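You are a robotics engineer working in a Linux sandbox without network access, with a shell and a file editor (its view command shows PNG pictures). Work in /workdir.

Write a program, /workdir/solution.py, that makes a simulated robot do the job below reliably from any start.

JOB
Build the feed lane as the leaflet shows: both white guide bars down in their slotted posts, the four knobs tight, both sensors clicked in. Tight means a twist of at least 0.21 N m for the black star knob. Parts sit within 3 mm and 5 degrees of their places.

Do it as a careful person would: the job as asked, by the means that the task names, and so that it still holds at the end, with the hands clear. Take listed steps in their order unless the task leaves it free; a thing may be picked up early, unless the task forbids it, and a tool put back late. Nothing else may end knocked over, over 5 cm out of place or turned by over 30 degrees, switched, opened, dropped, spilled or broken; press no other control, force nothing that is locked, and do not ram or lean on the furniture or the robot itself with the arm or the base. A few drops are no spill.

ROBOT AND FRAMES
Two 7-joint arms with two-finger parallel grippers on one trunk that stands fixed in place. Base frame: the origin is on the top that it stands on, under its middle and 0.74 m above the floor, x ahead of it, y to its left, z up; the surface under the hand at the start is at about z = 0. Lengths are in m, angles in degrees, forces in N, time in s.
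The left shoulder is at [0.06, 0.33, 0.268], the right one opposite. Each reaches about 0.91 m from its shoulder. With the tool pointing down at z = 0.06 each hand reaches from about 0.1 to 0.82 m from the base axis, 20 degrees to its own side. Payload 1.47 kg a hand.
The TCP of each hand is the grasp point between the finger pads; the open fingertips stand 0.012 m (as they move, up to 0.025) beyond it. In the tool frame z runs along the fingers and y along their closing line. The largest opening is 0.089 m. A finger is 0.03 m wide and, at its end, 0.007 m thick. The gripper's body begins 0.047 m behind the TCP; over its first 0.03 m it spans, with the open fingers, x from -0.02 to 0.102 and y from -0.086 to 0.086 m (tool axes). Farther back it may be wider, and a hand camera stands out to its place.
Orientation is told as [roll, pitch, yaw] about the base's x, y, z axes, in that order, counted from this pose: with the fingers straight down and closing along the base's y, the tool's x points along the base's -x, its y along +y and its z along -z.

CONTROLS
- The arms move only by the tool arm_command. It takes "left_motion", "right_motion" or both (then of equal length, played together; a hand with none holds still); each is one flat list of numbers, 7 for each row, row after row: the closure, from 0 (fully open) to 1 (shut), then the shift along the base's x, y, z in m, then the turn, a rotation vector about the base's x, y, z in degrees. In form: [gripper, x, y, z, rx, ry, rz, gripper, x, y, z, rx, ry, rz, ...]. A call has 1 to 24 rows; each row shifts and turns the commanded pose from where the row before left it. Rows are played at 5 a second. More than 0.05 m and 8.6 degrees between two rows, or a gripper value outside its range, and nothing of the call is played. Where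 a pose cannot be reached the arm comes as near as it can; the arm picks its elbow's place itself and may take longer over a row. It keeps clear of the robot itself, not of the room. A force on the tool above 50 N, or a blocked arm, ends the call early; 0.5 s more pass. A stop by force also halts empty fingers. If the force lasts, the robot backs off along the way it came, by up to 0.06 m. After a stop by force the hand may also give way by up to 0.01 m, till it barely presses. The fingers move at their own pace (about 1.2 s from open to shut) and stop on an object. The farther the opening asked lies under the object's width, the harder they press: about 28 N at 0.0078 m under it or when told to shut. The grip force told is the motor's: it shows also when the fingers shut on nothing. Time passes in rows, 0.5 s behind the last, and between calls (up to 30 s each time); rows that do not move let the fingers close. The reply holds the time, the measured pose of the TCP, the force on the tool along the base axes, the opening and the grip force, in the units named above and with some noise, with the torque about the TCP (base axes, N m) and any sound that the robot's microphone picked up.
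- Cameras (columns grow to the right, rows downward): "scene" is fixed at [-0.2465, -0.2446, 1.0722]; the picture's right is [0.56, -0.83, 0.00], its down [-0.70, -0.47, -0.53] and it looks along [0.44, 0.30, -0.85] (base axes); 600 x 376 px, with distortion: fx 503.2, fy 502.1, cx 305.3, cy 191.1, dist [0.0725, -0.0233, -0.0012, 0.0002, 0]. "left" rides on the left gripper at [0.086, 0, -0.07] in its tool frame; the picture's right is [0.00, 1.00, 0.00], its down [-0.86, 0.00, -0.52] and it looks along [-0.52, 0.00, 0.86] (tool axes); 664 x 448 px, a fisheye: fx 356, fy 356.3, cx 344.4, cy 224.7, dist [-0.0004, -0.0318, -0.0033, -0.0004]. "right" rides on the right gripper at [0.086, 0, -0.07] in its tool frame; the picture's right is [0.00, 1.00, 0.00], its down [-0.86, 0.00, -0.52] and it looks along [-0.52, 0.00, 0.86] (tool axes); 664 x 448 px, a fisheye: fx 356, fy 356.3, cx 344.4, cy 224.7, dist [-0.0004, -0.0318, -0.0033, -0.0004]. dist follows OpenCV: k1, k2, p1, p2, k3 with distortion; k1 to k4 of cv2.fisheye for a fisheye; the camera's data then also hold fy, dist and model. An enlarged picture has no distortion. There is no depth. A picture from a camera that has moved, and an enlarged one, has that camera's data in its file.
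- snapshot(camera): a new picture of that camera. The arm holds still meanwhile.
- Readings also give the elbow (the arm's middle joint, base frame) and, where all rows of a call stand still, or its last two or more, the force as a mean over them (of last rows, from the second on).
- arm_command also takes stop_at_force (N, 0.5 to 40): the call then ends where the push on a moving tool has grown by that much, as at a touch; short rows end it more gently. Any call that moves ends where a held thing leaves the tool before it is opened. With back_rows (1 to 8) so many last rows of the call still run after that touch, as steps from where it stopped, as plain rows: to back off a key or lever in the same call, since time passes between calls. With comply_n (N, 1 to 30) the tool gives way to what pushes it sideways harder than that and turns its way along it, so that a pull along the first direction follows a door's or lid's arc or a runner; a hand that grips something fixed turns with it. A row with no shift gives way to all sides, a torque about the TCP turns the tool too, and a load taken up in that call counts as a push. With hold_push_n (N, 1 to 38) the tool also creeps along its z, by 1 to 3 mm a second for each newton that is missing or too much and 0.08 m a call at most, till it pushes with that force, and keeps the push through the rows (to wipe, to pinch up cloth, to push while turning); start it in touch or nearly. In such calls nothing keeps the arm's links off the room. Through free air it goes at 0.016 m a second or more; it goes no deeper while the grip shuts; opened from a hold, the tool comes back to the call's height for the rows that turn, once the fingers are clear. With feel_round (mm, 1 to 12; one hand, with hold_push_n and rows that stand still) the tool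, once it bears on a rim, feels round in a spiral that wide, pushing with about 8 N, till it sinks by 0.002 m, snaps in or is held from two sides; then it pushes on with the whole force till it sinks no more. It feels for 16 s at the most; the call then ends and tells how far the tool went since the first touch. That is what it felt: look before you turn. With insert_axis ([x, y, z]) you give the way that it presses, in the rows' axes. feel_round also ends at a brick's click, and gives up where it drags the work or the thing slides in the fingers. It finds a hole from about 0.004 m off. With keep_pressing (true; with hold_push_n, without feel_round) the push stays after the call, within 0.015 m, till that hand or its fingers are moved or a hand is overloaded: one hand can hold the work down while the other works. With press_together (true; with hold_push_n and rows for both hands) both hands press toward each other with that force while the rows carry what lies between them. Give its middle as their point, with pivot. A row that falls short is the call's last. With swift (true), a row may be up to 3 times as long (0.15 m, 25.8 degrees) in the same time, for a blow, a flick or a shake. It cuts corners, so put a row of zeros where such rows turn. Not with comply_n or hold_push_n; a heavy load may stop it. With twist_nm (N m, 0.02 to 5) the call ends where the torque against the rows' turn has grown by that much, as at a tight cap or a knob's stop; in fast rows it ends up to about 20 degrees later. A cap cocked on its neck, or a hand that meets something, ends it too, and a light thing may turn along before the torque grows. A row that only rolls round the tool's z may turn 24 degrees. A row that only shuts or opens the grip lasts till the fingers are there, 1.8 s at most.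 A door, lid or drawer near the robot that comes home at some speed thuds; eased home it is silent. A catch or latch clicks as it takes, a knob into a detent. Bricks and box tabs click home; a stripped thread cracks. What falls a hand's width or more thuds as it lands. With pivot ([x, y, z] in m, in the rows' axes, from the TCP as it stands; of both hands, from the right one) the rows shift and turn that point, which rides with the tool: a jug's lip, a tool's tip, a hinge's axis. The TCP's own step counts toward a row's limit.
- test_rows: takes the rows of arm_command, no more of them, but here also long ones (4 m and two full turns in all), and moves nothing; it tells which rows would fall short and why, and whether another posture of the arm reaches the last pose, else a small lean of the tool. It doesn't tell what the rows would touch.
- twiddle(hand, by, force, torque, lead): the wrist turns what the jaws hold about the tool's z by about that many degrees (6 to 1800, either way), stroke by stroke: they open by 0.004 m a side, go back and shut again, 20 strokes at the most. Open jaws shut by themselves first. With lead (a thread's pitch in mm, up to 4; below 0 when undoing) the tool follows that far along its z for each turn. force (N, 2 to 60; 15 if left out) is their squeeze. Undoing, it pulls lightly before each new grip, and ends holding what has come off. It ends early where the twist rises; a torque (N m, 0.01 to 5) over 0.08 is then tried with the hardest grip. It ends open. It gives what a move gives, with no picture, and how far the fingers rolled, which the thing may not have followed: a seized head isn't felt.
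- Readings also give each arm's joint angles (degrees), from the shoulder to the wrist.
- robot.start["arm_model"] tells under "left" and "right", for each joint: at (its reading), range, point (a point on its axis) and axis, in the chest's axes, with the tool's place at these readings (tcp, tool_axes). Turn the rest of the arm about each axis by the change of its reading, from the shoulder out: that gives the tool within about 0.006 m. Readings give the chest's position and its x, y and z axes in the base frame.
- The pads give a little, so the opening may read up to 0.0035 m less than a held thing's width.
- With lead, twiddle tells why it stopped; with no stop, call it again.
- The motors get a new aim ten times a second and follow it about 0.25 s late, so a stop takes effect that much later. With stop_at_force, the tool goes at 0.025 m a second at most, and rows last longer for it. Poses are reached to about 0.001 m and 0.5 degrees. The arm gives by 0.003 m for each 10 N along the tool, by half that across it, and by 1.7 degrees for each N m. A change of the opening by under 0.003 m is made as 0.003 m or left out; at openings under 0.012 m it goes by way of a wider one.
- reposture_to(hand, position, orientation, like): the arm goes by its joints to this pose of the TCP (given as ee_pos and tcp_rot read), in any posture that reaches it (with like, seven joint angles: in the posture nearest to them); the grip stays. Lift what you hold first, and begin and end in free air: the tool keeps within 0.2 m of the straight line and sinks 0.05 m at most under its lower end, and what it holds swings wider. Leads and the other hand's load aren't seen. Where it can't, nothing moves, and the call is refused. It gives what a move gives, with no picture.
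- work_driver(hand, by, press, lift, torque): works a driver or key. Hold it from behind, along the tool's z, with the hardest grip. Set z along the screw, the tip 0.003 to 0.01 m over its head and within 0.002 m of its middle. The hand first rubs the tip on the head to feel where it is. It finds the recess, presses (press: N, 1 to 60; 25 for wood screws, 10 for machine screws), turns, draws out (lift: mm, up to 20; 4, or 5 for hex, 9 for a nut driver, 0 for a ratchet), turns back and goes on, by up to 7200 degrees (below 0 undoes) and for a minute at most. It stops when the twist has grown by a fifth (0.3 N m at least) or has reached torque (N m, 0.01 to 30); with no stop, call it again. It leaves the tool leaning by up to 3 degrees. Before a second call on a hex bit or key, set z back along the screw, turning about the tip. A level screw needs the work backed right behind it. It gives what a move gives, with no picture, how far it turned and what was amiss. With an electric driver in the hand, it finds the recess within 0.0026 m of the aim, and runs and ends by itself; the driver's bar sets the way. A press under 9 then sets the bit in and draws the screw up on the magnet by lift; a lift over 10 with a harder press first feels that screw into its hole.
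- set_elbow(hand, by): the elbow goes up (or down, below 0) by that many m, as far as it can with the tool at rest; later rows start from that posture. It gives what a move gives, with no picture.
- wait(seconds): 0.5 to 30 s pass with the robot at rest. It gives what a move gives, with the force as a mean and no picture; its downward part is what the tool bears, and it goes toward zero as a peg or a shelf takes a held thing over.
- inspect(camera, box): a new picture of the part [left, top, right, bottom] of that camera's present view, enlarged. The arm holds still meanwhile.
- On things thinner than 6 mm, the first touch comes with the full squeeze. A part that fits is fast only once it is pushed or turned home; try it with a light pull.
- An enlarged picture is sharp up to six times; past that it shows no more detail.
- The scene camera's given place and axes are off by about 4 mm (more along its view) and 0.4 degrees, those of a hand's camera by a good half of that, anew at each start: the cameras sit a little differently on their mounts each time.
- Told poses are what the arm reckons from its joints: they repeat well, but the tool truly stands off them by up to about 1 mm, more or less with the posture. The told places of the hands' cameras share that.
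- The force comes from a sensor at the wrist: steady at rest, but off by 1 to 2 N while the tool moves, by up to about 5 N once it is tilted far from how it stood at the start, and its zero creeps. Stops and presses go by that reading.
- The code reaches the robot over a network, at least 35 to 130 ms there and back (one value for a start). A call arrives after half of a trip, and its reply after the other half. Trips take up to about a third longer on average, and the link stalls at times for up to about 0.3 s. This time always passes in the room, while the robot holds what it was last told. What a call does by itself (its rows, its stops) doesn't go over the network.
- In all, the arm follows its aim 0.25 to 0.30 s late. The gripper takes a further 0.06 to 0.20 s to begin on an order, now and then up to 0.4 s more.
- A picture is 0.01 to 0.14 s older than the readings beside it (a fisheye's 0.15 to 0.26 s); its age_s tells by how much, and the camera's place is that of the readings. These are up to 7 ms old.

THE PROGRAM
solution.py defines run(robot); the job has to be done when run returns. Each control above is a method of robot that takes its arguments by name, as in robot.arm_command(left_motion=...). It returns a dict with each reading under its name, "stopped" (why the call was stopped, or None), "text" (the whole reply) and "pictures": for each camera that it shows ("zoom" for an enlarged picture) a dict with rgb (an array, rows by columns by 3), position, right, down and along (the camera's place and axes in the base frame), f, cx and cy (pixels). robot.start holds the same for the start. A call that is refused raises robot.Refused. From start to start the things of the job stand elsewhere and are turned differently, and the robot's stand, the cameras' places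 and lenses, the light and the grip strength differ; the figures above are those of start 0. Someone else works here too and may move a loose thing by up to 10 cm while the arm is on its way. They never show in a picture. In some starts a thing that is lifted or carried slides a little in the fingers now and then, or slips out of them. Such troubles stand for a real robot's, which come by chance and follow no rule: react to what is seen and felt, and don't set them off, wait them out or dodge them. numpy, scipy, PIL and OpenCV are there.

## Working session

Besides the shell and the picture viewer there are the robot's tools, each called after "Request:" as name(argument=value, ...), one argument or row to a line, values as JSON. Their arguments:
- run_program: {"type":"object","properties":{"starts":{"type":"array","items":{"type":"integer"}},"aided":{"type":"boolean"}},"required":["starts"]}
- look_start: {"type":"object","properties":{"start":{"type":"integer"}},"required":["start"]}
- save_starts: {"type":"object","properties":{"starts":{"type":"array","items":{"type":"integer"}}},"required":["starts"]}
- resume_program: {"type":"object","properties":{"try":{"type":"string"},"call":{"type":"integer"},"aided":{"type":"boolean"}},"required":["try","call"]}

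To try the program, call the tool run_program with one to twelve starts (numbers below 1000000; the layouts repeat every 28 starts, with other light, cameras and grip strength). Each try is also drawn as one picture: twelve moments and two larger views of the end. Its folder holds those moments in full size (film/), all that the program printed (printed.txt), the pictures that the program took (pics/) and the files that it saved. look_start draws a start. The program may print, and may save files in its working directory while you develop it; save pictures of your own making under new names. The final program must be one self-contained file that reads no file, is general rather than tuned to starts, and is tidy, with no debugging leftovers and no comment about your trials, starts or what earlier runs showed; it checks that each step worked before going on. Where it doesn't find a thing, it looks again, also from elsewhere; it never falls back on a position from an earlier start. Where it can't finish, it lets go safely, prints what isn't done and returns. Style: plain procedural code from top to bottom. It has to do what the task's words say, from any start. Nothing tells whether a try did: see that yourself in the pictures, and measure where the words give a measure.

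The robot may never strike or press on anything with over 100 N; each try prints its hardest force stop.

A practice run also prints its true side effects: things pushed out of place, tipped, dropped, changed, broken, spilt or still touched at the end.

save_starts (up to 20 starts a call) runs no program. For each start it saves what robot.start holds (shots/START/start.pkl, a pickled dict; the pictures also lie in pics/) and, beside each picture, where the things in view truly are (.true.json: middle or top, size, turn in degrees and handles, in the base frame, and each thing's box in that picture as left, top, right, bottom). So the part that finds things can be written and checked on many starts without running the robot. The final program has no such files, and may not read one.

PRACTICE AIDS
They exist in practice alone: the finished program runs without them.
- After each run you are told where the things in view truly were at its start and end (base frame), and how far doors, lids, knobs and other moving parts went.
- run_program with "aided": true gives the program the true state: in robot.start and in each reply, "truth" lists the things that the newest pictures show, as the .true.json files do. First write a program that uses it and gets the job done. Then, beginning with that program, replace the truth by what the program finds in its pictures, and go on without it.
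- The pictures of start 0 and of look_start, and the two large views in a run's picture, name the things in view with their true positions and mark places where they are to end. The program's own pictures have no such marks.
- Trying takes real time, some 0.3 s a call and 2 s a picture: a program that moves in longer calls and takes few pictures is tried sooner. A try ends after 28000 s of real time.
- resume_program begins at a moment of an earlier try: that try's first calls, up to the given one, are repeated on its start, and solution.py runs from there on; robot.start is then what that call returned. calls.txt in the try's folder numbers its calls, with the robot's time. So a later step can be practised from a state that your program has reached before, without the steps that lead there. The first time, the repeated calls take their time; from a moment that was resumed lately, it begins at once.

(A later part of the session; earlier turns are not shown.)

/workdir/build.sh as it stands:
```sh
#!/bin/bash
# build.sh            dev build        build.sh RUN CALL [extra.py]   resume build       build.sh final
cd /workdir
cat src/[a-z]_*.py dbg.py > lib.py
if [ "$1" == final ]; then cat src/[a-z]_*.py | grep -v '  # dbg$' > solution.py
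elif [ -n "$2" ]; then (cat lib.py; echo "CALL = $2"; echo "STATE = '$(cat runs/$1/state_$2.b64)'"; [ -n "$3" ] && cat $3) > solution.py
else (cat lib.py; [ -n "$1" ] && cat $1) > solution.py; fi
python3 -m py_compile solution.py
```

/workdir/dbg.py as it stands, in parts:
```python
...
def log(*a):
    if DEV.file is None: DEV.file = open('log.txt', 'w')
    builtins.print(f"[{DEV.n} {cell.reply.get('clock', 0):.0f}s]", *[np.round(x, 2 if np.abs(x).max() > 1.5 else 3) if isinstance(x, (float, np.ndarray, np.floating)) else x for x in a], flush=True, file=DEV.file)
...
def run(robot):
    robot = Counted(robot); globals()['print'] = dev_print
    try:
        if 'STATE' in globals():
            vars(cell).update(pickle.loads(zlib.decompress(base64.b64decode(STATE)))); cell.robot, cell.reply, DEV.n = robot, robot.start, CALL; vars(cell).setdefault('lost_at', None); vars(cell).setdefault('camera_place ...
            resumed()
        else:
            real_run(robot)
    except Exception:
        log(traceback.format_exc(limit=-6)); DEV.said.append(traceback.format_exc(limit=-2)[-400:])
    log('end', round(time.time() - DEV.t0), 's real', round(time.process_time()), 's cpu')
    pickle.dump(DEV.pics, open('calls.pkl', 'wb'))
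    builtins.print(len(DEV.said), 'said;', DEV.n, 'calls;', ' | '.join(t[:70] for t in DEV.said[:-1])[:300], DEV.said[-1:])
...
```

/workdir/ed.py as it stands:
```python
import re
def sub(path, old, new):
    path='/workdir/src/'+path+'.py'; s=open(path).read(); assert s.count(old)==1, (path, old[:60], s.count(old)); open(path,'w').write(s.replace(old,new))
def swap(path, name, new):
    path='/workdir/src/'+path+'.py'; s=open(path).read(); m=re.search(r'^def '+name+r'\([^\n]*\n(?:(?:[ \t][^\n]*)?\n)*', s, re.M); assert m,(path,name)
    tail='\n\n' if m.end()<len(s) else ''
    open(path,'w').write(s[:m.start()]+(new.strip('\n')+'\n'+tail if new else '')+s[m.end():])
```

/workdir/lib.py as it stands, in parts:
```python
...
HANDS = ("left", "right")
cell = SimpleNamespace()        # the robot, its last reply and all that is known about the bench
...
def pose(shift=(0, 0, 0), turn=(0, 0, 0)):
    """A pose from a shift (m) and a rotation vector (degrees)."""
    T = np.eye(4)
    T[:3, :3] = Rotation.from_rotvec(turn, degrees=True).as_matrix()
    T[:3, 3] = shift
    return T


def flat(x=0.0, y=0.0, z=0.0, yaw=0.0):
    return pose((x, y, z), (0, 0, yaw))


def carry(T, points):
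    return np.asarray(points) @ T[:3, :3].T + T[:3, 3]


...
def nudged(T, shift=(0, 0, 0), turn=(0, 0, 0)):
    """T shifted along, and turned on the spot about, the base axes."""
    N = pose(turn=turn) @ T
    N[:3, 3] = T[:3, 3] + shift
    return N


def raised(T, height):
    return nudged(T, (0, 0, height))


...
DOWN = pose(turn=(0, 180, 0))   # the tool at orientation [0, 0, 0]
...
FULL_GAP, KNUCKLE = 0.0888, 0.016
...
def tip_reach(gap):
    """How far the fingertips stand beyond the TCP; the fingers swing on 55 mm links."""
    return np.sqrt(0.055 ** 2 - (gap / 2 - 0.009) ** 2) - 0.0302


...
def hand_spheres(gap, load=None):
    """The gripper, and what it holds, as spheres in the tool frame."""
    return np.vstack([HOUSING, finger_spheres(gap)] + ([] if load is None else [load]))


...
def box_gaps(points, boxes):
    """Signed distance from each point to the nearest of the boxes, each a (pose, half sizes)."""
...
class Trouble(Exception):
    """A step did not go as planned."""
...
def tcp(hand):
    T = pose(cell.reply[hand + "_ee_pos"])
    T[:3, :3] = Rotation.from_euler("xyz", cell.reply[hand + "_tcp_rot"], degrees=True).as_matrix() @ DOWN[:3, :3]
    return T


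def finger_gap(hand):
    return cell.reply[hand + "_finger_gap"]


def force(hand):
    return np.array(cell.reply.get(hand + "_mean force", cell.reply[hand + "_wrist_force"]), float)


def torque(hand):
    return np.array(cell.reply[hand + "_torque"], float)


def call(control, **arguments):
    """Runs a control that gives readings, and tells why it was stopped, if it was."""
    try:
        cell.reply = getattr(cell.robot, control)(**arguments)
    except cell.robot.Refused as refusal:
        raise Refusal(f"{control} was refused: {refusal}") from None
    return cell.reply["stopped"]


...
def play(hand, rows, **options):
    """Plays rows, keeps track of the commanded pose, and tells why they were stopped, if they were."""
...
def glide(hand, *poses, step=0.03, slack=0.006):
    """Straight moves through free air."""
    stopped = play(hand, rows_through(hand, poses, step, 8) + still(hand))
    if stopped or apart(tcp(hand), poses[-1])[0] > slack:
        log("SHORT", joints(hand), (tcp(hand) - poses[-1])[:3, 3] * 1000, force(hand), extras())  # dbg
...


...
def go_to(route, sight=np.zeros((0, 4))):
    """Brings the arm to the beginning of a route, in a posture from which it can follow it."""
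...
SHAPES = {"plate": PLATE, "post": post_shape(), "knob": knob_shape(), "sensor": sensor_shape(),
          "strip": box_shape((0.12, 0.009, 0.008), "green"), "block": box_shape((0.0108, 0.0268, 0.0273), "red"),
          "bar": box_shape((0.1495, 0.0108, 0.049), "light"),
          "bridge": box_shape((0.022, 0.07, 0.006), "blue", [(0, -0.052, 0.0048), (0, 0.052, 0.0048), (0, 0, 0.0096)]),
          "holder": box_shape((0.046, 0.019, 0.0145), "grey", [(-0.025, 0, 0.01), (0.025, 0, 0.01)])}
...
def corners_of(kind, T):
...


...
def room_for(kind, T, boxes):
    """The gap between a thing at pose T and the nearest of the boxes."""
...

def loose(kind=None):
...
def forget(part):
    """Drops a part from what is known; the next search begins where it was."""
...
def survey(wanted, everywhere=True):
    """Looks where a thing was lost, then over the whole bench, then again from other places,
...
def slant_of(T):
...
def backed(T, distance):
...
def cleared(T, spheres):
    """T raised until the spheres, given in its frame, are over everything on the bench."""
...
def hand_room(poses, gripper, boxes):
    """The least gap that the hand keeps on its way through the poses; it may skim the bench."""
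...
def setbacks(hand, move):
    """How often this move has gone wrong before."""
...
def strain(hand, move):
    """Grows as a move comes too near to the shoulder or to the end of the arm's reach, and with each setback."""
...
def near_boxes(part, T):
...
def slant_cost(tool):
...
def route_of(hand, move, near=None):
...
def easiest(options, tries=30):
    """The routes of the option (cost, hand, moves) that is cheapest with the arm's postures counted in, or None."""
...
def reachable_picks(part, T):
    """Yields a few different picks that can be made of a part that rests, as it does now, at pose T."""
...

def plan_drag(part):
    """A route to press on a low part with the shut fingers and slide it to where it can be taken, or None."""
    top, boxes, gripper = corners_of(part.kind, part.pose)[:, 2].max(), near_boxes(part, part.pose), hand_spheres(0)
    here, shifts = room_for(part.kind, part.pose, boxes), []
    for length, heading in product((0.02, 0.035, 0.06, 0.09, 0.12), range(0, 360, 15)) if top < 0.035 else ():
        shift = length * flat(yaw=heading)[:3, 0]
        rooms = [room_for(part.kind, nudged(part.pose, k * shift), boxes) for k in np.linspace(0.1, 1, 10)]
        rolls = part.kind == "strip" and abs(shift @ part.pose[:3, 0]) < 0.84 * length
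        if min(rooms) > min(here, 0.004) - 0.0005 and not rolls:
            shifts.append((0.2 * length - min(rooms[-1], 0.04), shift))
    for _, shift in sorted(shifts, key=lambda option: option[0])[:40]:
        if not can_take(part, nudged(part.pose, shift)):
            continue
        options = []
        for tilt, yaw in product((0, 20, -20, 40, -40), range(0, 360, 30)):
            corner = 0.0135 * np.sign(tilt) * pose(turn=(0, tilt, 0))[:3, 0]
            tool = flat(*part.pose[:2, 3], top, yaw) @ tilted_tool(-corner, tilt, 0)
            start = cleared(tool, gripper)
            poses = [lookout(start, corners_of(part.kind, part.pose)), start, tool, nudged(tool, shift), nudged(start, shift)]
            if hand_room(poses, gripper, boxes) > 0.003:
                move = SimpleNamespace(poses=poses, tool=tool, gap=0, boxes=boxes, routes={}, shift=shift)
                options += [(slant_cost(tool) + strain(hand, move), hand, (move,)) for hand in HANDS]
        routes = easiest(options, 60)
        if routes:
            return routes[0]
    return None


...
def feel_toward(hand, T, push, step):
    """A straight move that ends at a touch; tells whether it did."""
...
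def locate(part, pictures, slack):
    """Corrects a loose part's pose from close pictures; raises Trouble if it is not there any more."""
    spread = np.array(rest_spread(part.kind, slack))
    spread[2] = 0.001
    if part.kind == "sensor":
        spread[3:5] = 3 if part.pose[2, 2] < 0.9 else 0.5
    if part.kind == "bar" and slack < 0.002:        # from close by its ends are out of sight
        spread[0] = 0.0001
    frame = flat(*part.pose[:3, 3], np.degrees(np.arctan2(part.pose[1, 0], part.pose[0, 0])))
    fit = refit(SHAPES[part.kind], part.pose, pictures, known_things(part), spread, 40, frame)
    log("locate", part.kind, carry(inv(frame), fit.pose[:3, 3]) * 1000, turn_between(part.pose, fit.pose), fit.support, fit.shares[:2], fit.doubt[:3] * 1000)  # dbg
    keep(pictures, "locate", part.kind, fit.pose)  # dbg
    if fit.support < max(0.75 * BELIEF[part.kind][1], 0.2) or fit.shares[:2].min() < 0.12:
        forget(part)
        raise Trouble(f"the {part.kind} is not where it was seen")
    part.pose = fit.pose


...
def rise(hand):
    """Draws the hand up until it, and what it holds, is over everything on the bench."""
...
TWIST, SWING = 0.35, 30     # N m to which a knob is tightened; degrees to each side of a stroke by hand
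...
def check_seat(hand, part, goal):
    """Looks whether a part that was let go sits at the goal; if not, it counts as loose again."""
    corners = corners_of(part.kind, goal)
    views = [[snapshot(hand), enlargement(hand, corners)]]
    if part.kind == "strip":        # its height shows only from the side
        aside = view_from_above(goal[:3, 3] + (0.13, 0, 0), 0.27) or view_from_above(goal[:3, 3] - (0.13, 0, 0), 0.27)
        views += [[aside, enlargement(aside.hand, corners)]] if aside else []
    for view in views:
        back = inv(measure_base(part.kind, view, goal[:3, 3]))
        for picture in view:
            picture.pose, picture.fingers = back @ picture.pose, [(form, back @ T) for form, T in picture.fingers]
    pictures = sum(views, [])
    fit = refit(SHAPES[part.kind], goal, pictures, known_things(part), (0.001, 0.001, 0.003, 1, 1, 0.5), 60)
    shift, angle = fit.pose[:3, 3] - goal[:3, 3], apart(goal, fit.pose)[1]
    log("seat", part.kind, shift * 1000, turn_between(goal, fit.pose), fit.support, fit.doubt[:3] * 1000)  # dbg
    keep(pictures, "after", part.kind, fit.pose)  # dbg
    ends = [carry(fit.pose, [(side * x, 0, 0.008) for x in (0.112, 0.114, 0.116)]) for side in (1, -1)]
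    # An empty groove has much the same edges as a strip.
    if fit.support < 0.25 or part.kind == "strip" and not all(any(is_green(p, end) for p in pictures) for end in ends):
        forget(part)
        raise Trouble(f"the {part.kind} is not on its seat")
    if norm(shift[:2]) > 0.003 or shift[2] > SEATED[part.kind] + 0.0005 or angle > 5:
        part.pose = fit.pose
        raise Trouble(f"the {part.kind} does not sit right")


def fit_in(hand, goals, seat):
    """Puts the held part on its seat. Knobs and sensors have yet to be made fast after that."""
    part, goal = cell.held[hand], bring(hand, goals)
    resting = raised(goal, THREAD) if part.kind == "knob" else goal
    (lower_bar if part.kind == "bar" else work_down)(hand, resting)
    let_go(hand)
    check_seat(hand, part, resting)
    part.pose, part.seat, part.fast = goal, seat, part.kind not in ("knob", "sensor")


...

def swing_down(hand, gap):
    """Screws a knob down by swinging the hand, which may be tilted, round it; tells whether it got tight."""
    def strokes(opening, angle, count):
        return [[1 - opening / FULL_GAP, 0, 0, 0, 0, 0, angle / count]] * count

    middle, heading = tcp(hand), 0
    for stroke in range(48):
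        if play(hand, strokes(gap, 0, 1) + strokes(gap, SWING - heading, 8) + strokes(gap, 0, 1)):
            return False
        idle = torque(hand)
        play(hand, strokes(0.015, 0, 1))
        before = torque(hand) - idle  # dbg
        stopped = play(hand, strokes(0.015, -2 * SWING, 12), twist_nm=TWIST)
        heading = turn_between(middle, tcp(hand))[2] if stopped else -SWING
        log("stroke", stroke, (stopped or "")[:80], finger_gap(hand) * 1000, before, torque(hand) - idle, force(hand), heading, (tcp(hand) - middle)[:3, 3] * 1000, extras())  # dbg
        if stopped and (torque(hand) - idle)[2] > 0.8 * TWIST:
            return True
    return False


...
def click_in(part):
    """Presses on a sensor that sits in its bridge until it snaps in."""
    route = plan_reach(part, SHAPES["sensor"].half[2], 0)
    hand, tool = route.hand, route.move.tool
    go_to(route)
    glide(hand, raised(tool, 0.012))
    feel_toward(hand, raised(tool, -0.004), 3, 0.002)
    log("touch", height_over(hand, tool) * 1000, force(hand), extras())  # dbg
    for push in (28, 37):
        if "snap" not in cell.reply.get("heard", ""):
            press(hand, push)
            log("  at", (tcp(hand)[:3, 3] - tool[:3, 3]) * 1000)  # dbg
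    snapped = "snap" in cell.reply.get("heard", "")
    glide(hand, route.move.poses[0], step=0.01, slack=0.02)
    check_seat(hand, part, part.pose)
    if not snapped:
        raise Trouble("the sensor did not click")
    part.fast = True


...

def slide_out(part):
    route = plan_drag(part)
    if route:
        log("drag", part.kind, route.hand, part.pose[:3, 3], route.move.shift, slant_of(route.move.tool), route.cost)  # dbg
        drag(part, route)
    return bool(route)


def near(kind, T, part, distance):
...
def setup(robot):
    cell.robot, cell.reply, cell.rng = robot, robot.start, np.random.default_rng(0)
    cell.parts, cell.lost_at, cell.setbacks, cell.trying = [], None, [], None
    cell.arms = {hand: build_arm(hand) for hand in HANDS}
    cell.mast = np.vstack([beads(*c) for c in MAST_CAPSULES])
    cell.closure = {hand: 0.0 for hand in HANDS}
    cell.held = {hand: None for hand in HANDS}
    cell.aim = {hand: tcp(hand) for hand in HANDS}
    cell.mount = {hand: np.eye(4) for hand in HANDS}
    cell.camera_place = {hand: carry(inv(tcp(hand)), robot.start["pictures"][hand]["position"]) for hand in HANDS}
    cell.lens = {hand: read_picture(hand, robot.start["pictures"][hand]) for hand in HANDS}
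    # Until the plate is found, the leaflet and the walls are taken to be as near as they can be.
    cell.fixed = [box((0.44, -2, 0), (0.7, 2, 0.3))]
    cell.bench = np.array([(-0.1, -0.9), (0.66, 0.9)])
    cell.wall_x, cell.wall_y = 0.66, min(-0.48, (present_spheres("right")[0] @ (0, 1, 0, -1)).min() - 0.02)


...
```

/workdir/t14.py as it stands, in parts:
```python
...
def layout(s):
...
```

```bash
cd /workdir && python3 - <<'E'
from ed import *
swap('i_work','swing_down','''
def swing_down(hand, gap):
    """Screws a knob down by swinging the hand, which may be tilted, round it; tells whether it got tight."""
    def rows(opening, angle=0, count=1):
        return [[1 - opening / FULL_GAP, 0, 0, 0, 0, 0, angle / count]] * count

    for stroke in range(45):
        stopped = play(hand, rows(gap) + rows(gap, 2 * SWING if stroke else SWING, 8) + rows(gap) + rows(0.015)) or \\
            play(hand, rows(0.015, -2 * SWING, 12), twist_nm=TWIST)
        if stopped:
            log("stroke", stroke, stopped[:80], finger_gap(hand) * 1000, torque(hand), force(hand))  # dbg
            return "torque grew" in stopped
    return False
''')
sub('i_work','''        part.pose = fit.pose
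        raise Trouble(f"the {part.kind} does not sit right")''','''        part.pose = fit.pose if part.seat is None else goal
        raise Trouble(f"the {part.kind} does not sit right")''')
sub('i_work','"""Looks whether a part that was let go sits at the goal; if not, it counts as loose again."""','"""Looks whether a part that was let go sits at the goal, and raises Trouble if not."""')
# sounds
sub('c_move','''    return cell.reply["stopped"]
''','''    cell.heard += cell.reply.get("heard", "")
    return cell.reply["stopped"]
''')
sub('i_work','cell.parts, cell.lost_at, cell.setbacks, cell.trying = [], None, [], None','cell.parts, cell.lost_at, cell.setbacks, cell.trying, cell.heard = [], None, [], None, ""')
sub('i_work','''    (lower_bar if part.kind == "bar" else work_down)(hand, resting)
''','''    cell.heard = ""
    (lower_bar if part.kind == "bar" else work_down)(hand, resting)
''')
sub('i_work','''goal, seat, part.kind not in ("knob", "sensor")''','''goal, seat, part.kind != "knob" and (part.kind != "sensor" or "snap" in cell.heard)''')
sub('i_work','''        if "snap" not in cell.reply.get("heard", ""):''','''        if "snap" not in cell.heard:''')
sub('i_work','''    snapped = "snap" in cell.reply.get("heard", "")
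''','')
sub('i_work','    if not snapped:','    if "snap" not in cell.heard:')
# push
swap('h_plan','plan_drag','''
def slides(part, boxes):
    """Free ways for a low part to slide, the most promising first: the direction in which the fingers
    come up to it, their shift, and where the part ends."""
    here, found = room_for(part.kind, part.pose, boxes), []
    for length, heading in product((0.03, 0.05, 0.08, 0.12), range(0, 360, 15)):
        inward = way = flat(yaw=heading)[:3, 0]
        if part.kind == "strip":        # it is pushed at one end, and the other end runs straight on
            inward = np.sign(way @ part.pose[:3, 0]) * part.pose[:3, 0]
        shift, turn = length * (way + (way @ inward) * inward) / 2, np.degrees(np.cross(length * way, inward) / 0.24)
        rooms = [room_for(part.kind, nudged(part.pose, k * shift, k * turn), boxes) for k in np.linspace(0.1, 1, 10)]
        if way @ inward > 0.68 and min(rooms) > min(here, 0.004) - 0.001:
            found.append((0.2 * length - min(rooms[-1], 0.04), inward, length * way, nudged(part.pose, shift, turn)))
    return [option[1:] for option in sorted(found, key=lambda option: option[0])]


def push_move(part, tool, inward, shift, boxes):
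    """How the shut fingers, turned like `tool`, come down behind a part and push it; None if they have no room."""
    gripper, steps = hand_spheres(0), np.arange(0.17, 0, -0.002)
    tool = raised(tool, 0.003 - (carry(tool, gripper[:, :3])[:, 2] - gripper[:, 3]).min())
    tool = nudged(tool, (0, 0, 0) - tool[:3, 2] * (1, 1, 0) * (0.012 - tool[2, 3]) / tool[2, 2])
    swept = np.vstack([carry(backed(tool, back), gripper[:, :3]) for back in (0, 0.015, 0.03, 0.045)])
    gaps = box_gaps(swept - steps[:, None, None] * inward, [(part.pose, SHAPES[part.kind].half)]) - np.tile(gripper[:, 3], 4)
    tool = nudged(tool, -inward * steps[np.cumprod(gaps.min(axis=1) > 0.004).sum() - 1])
    out = backed(tool, 0.045)
    poses = [cleared(out, gripper), out, tool, *(nudged(T, shift) for T in (tool, out, cleared(out, gripper)))]
    if hand_room([tool], gripper, boxes) < 0.002 or hand_room(poses, gripper, boxes) < 0.002:
        return None
    return SimpleNamespace(poses=poses, tool=tool, gap=0, boxes=boxes, routes={}, beyond=nudged(tool, shift + 0.004 * inward))


def plan_push(part):
    """A route to push a low part over the bench to where it can be taken, or None."""
    boxes, best, least = near_boxes(part, part.pose), None, np.inf
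    turns = [flat(yaw=yaw) @ pose(turn=(0, tilt, 0)) @ DOWN @ flat(yaw=roll)
             for tilt, yaw, roll in product((0, 20, 40, 55), range(0, 360, 30), range(0, 360, 90)) if tilt or not roll]
    low = corners_of(part.kind, part.pose)[:, 2].max() < 0.035
    for tried, (inward, shift, goal) in enumerate(slides(part, boxes)[:40] if low else ()):
        if least < 2 + tried / 4:
            break
        pick = next(reachable_picks(part, goal), None)
        if not pick:
            continue
        aims = [pose(part.pose[:3, 3] + aside * np.cross(inward, (0, 0, 1))) for aside in (0, 0.005, -0.005)]
        moves = [next(filter(None, (push_move(part, aim @ T, inward, shift, boxes) for aim in aims)), None) for T in turns]
        routes = easiest([(slant_cost(move.tool) + strain(hand, move), hand, (move,))
                          for move in moves if move for hand in HANDS], 60)
        cost = routes[0].cost + route_of(*pick[1:]).cost / 2 if routes else np.inf
        if cost < least:
            best, least = routes[0], cost
    return best
''')
swap('i_work','drag','''
def shove(part, route):
    """Pushes a part over the bench with the shut fingers, and looks where it went."""
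    hand, (_, out, tool, *leaving) = route.hand, route.move.poses
    go_to(route)
    cell.setbacks.append(cell.trying)
    glide(hand, out)
    if not feel_toward(hand, tool, 5, 0.005):
        jammed = feel_toward(hand, route.move.beyond, 8, 0.004)
        log("pushed", jammed, (tcp(hand)[:3, 3] - tool[:3, 3]) * 1000, force(hand))  # dbg
        glide(hand, nudged(tcp(hand), (leaving[0] - route.move.beyond)[:3, 3]))
    forget(part)
    rise(hand)
    survey([part.kind], everywhere=False)
''')
swap('i_work','slide_out','''
def slide_out(part):
    route = plan_push(part)
    if route:
        log("push", part.kind, route.hand, part.pose[:3, 3], (route.move.beyond - route.move.tool)[:3, 3], slant_of(route.move.tool), route.cost)  # dbg
        shove(part, route)
    return bool(route)
''')
s=open('dbg.py').read()
s=s.replace("vars(cell).setdefault('lost_at', None);","vars(cell).setdefault('lost_at', None); vars(cell).setdefault('heard', '');")
open('dbg.py','w').write(s)
E
./build.sh; cat > t31.py <<'E'
from t14 import *
def show_push(s,kind,pick,remove=()):
    layout(s); p=min(loose(kind),key=pick)
    cell.parts=[q for q in cell.parts if q is p or q.kind not in remove]
    t0=time.time(); r=plan_push(p)
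    if r: print(s,kind,p.pose[:3,3],r.hand,'shift',(r.move.beyond-r.move.tool)[:2,3],'z',r.move.tool[:3,2],'x',r.move.tool[:3,0],'tips',carry(r.move.tool,(0,0,tip_reach(0))),'cost',round(r.cost,1),r.way[len(r.way)//2].round(),round(time.time()-t0))
    else: print(s,kind,'none',round(time.time()-t0))
    sys.stdout.flush()
if __name__=='__main__':
    show_push(6,'strip',lambda p:p.pose[0,3],('strip',))
    show_push(12,'strip',lambda p:p.pose[0,3],('strip',))
    show_push(13,'sensor',lambda p:p.pose[0,3],('strip','block'))
    show_push(7,'sensor',lambda p:-p.pose[0,3],('strip','block'))
E
OMP_NUM_THREADS=1 python3 t31.py
```

```text
6 strip [ 0.384 -0.238  0.008] right shift [0.021 0.025] z [-0.  0. -1.] x [ 1. -0. -0.] tips [ 0.386 -0.377  0.003] cost 1.2 [-26.   2.  21. 155.  -2.  23.  -4.] 3
12 strip [0.39  0.016 0.008] right shift [0.015 0.03 ] z [ 0.  0. -1.] x [-0. -1. -0.] tips [ 0.388 -0.126  0.003] cost 0.0 [  8.  12.  24. 143. -10.  27. 131.] 3
13 sensor none 16
7 sensor [ 0.188 -0.405  0.013] right shift [-0.034  0.   ] z [ 0.709  0.41  -0.574] x [-0.497 -0.287 -0.819] tips [ 0.215 -0.424  0.039] cost 3.4 [-83.  -9. -18. 174.  42.  63.  15.] 14
```

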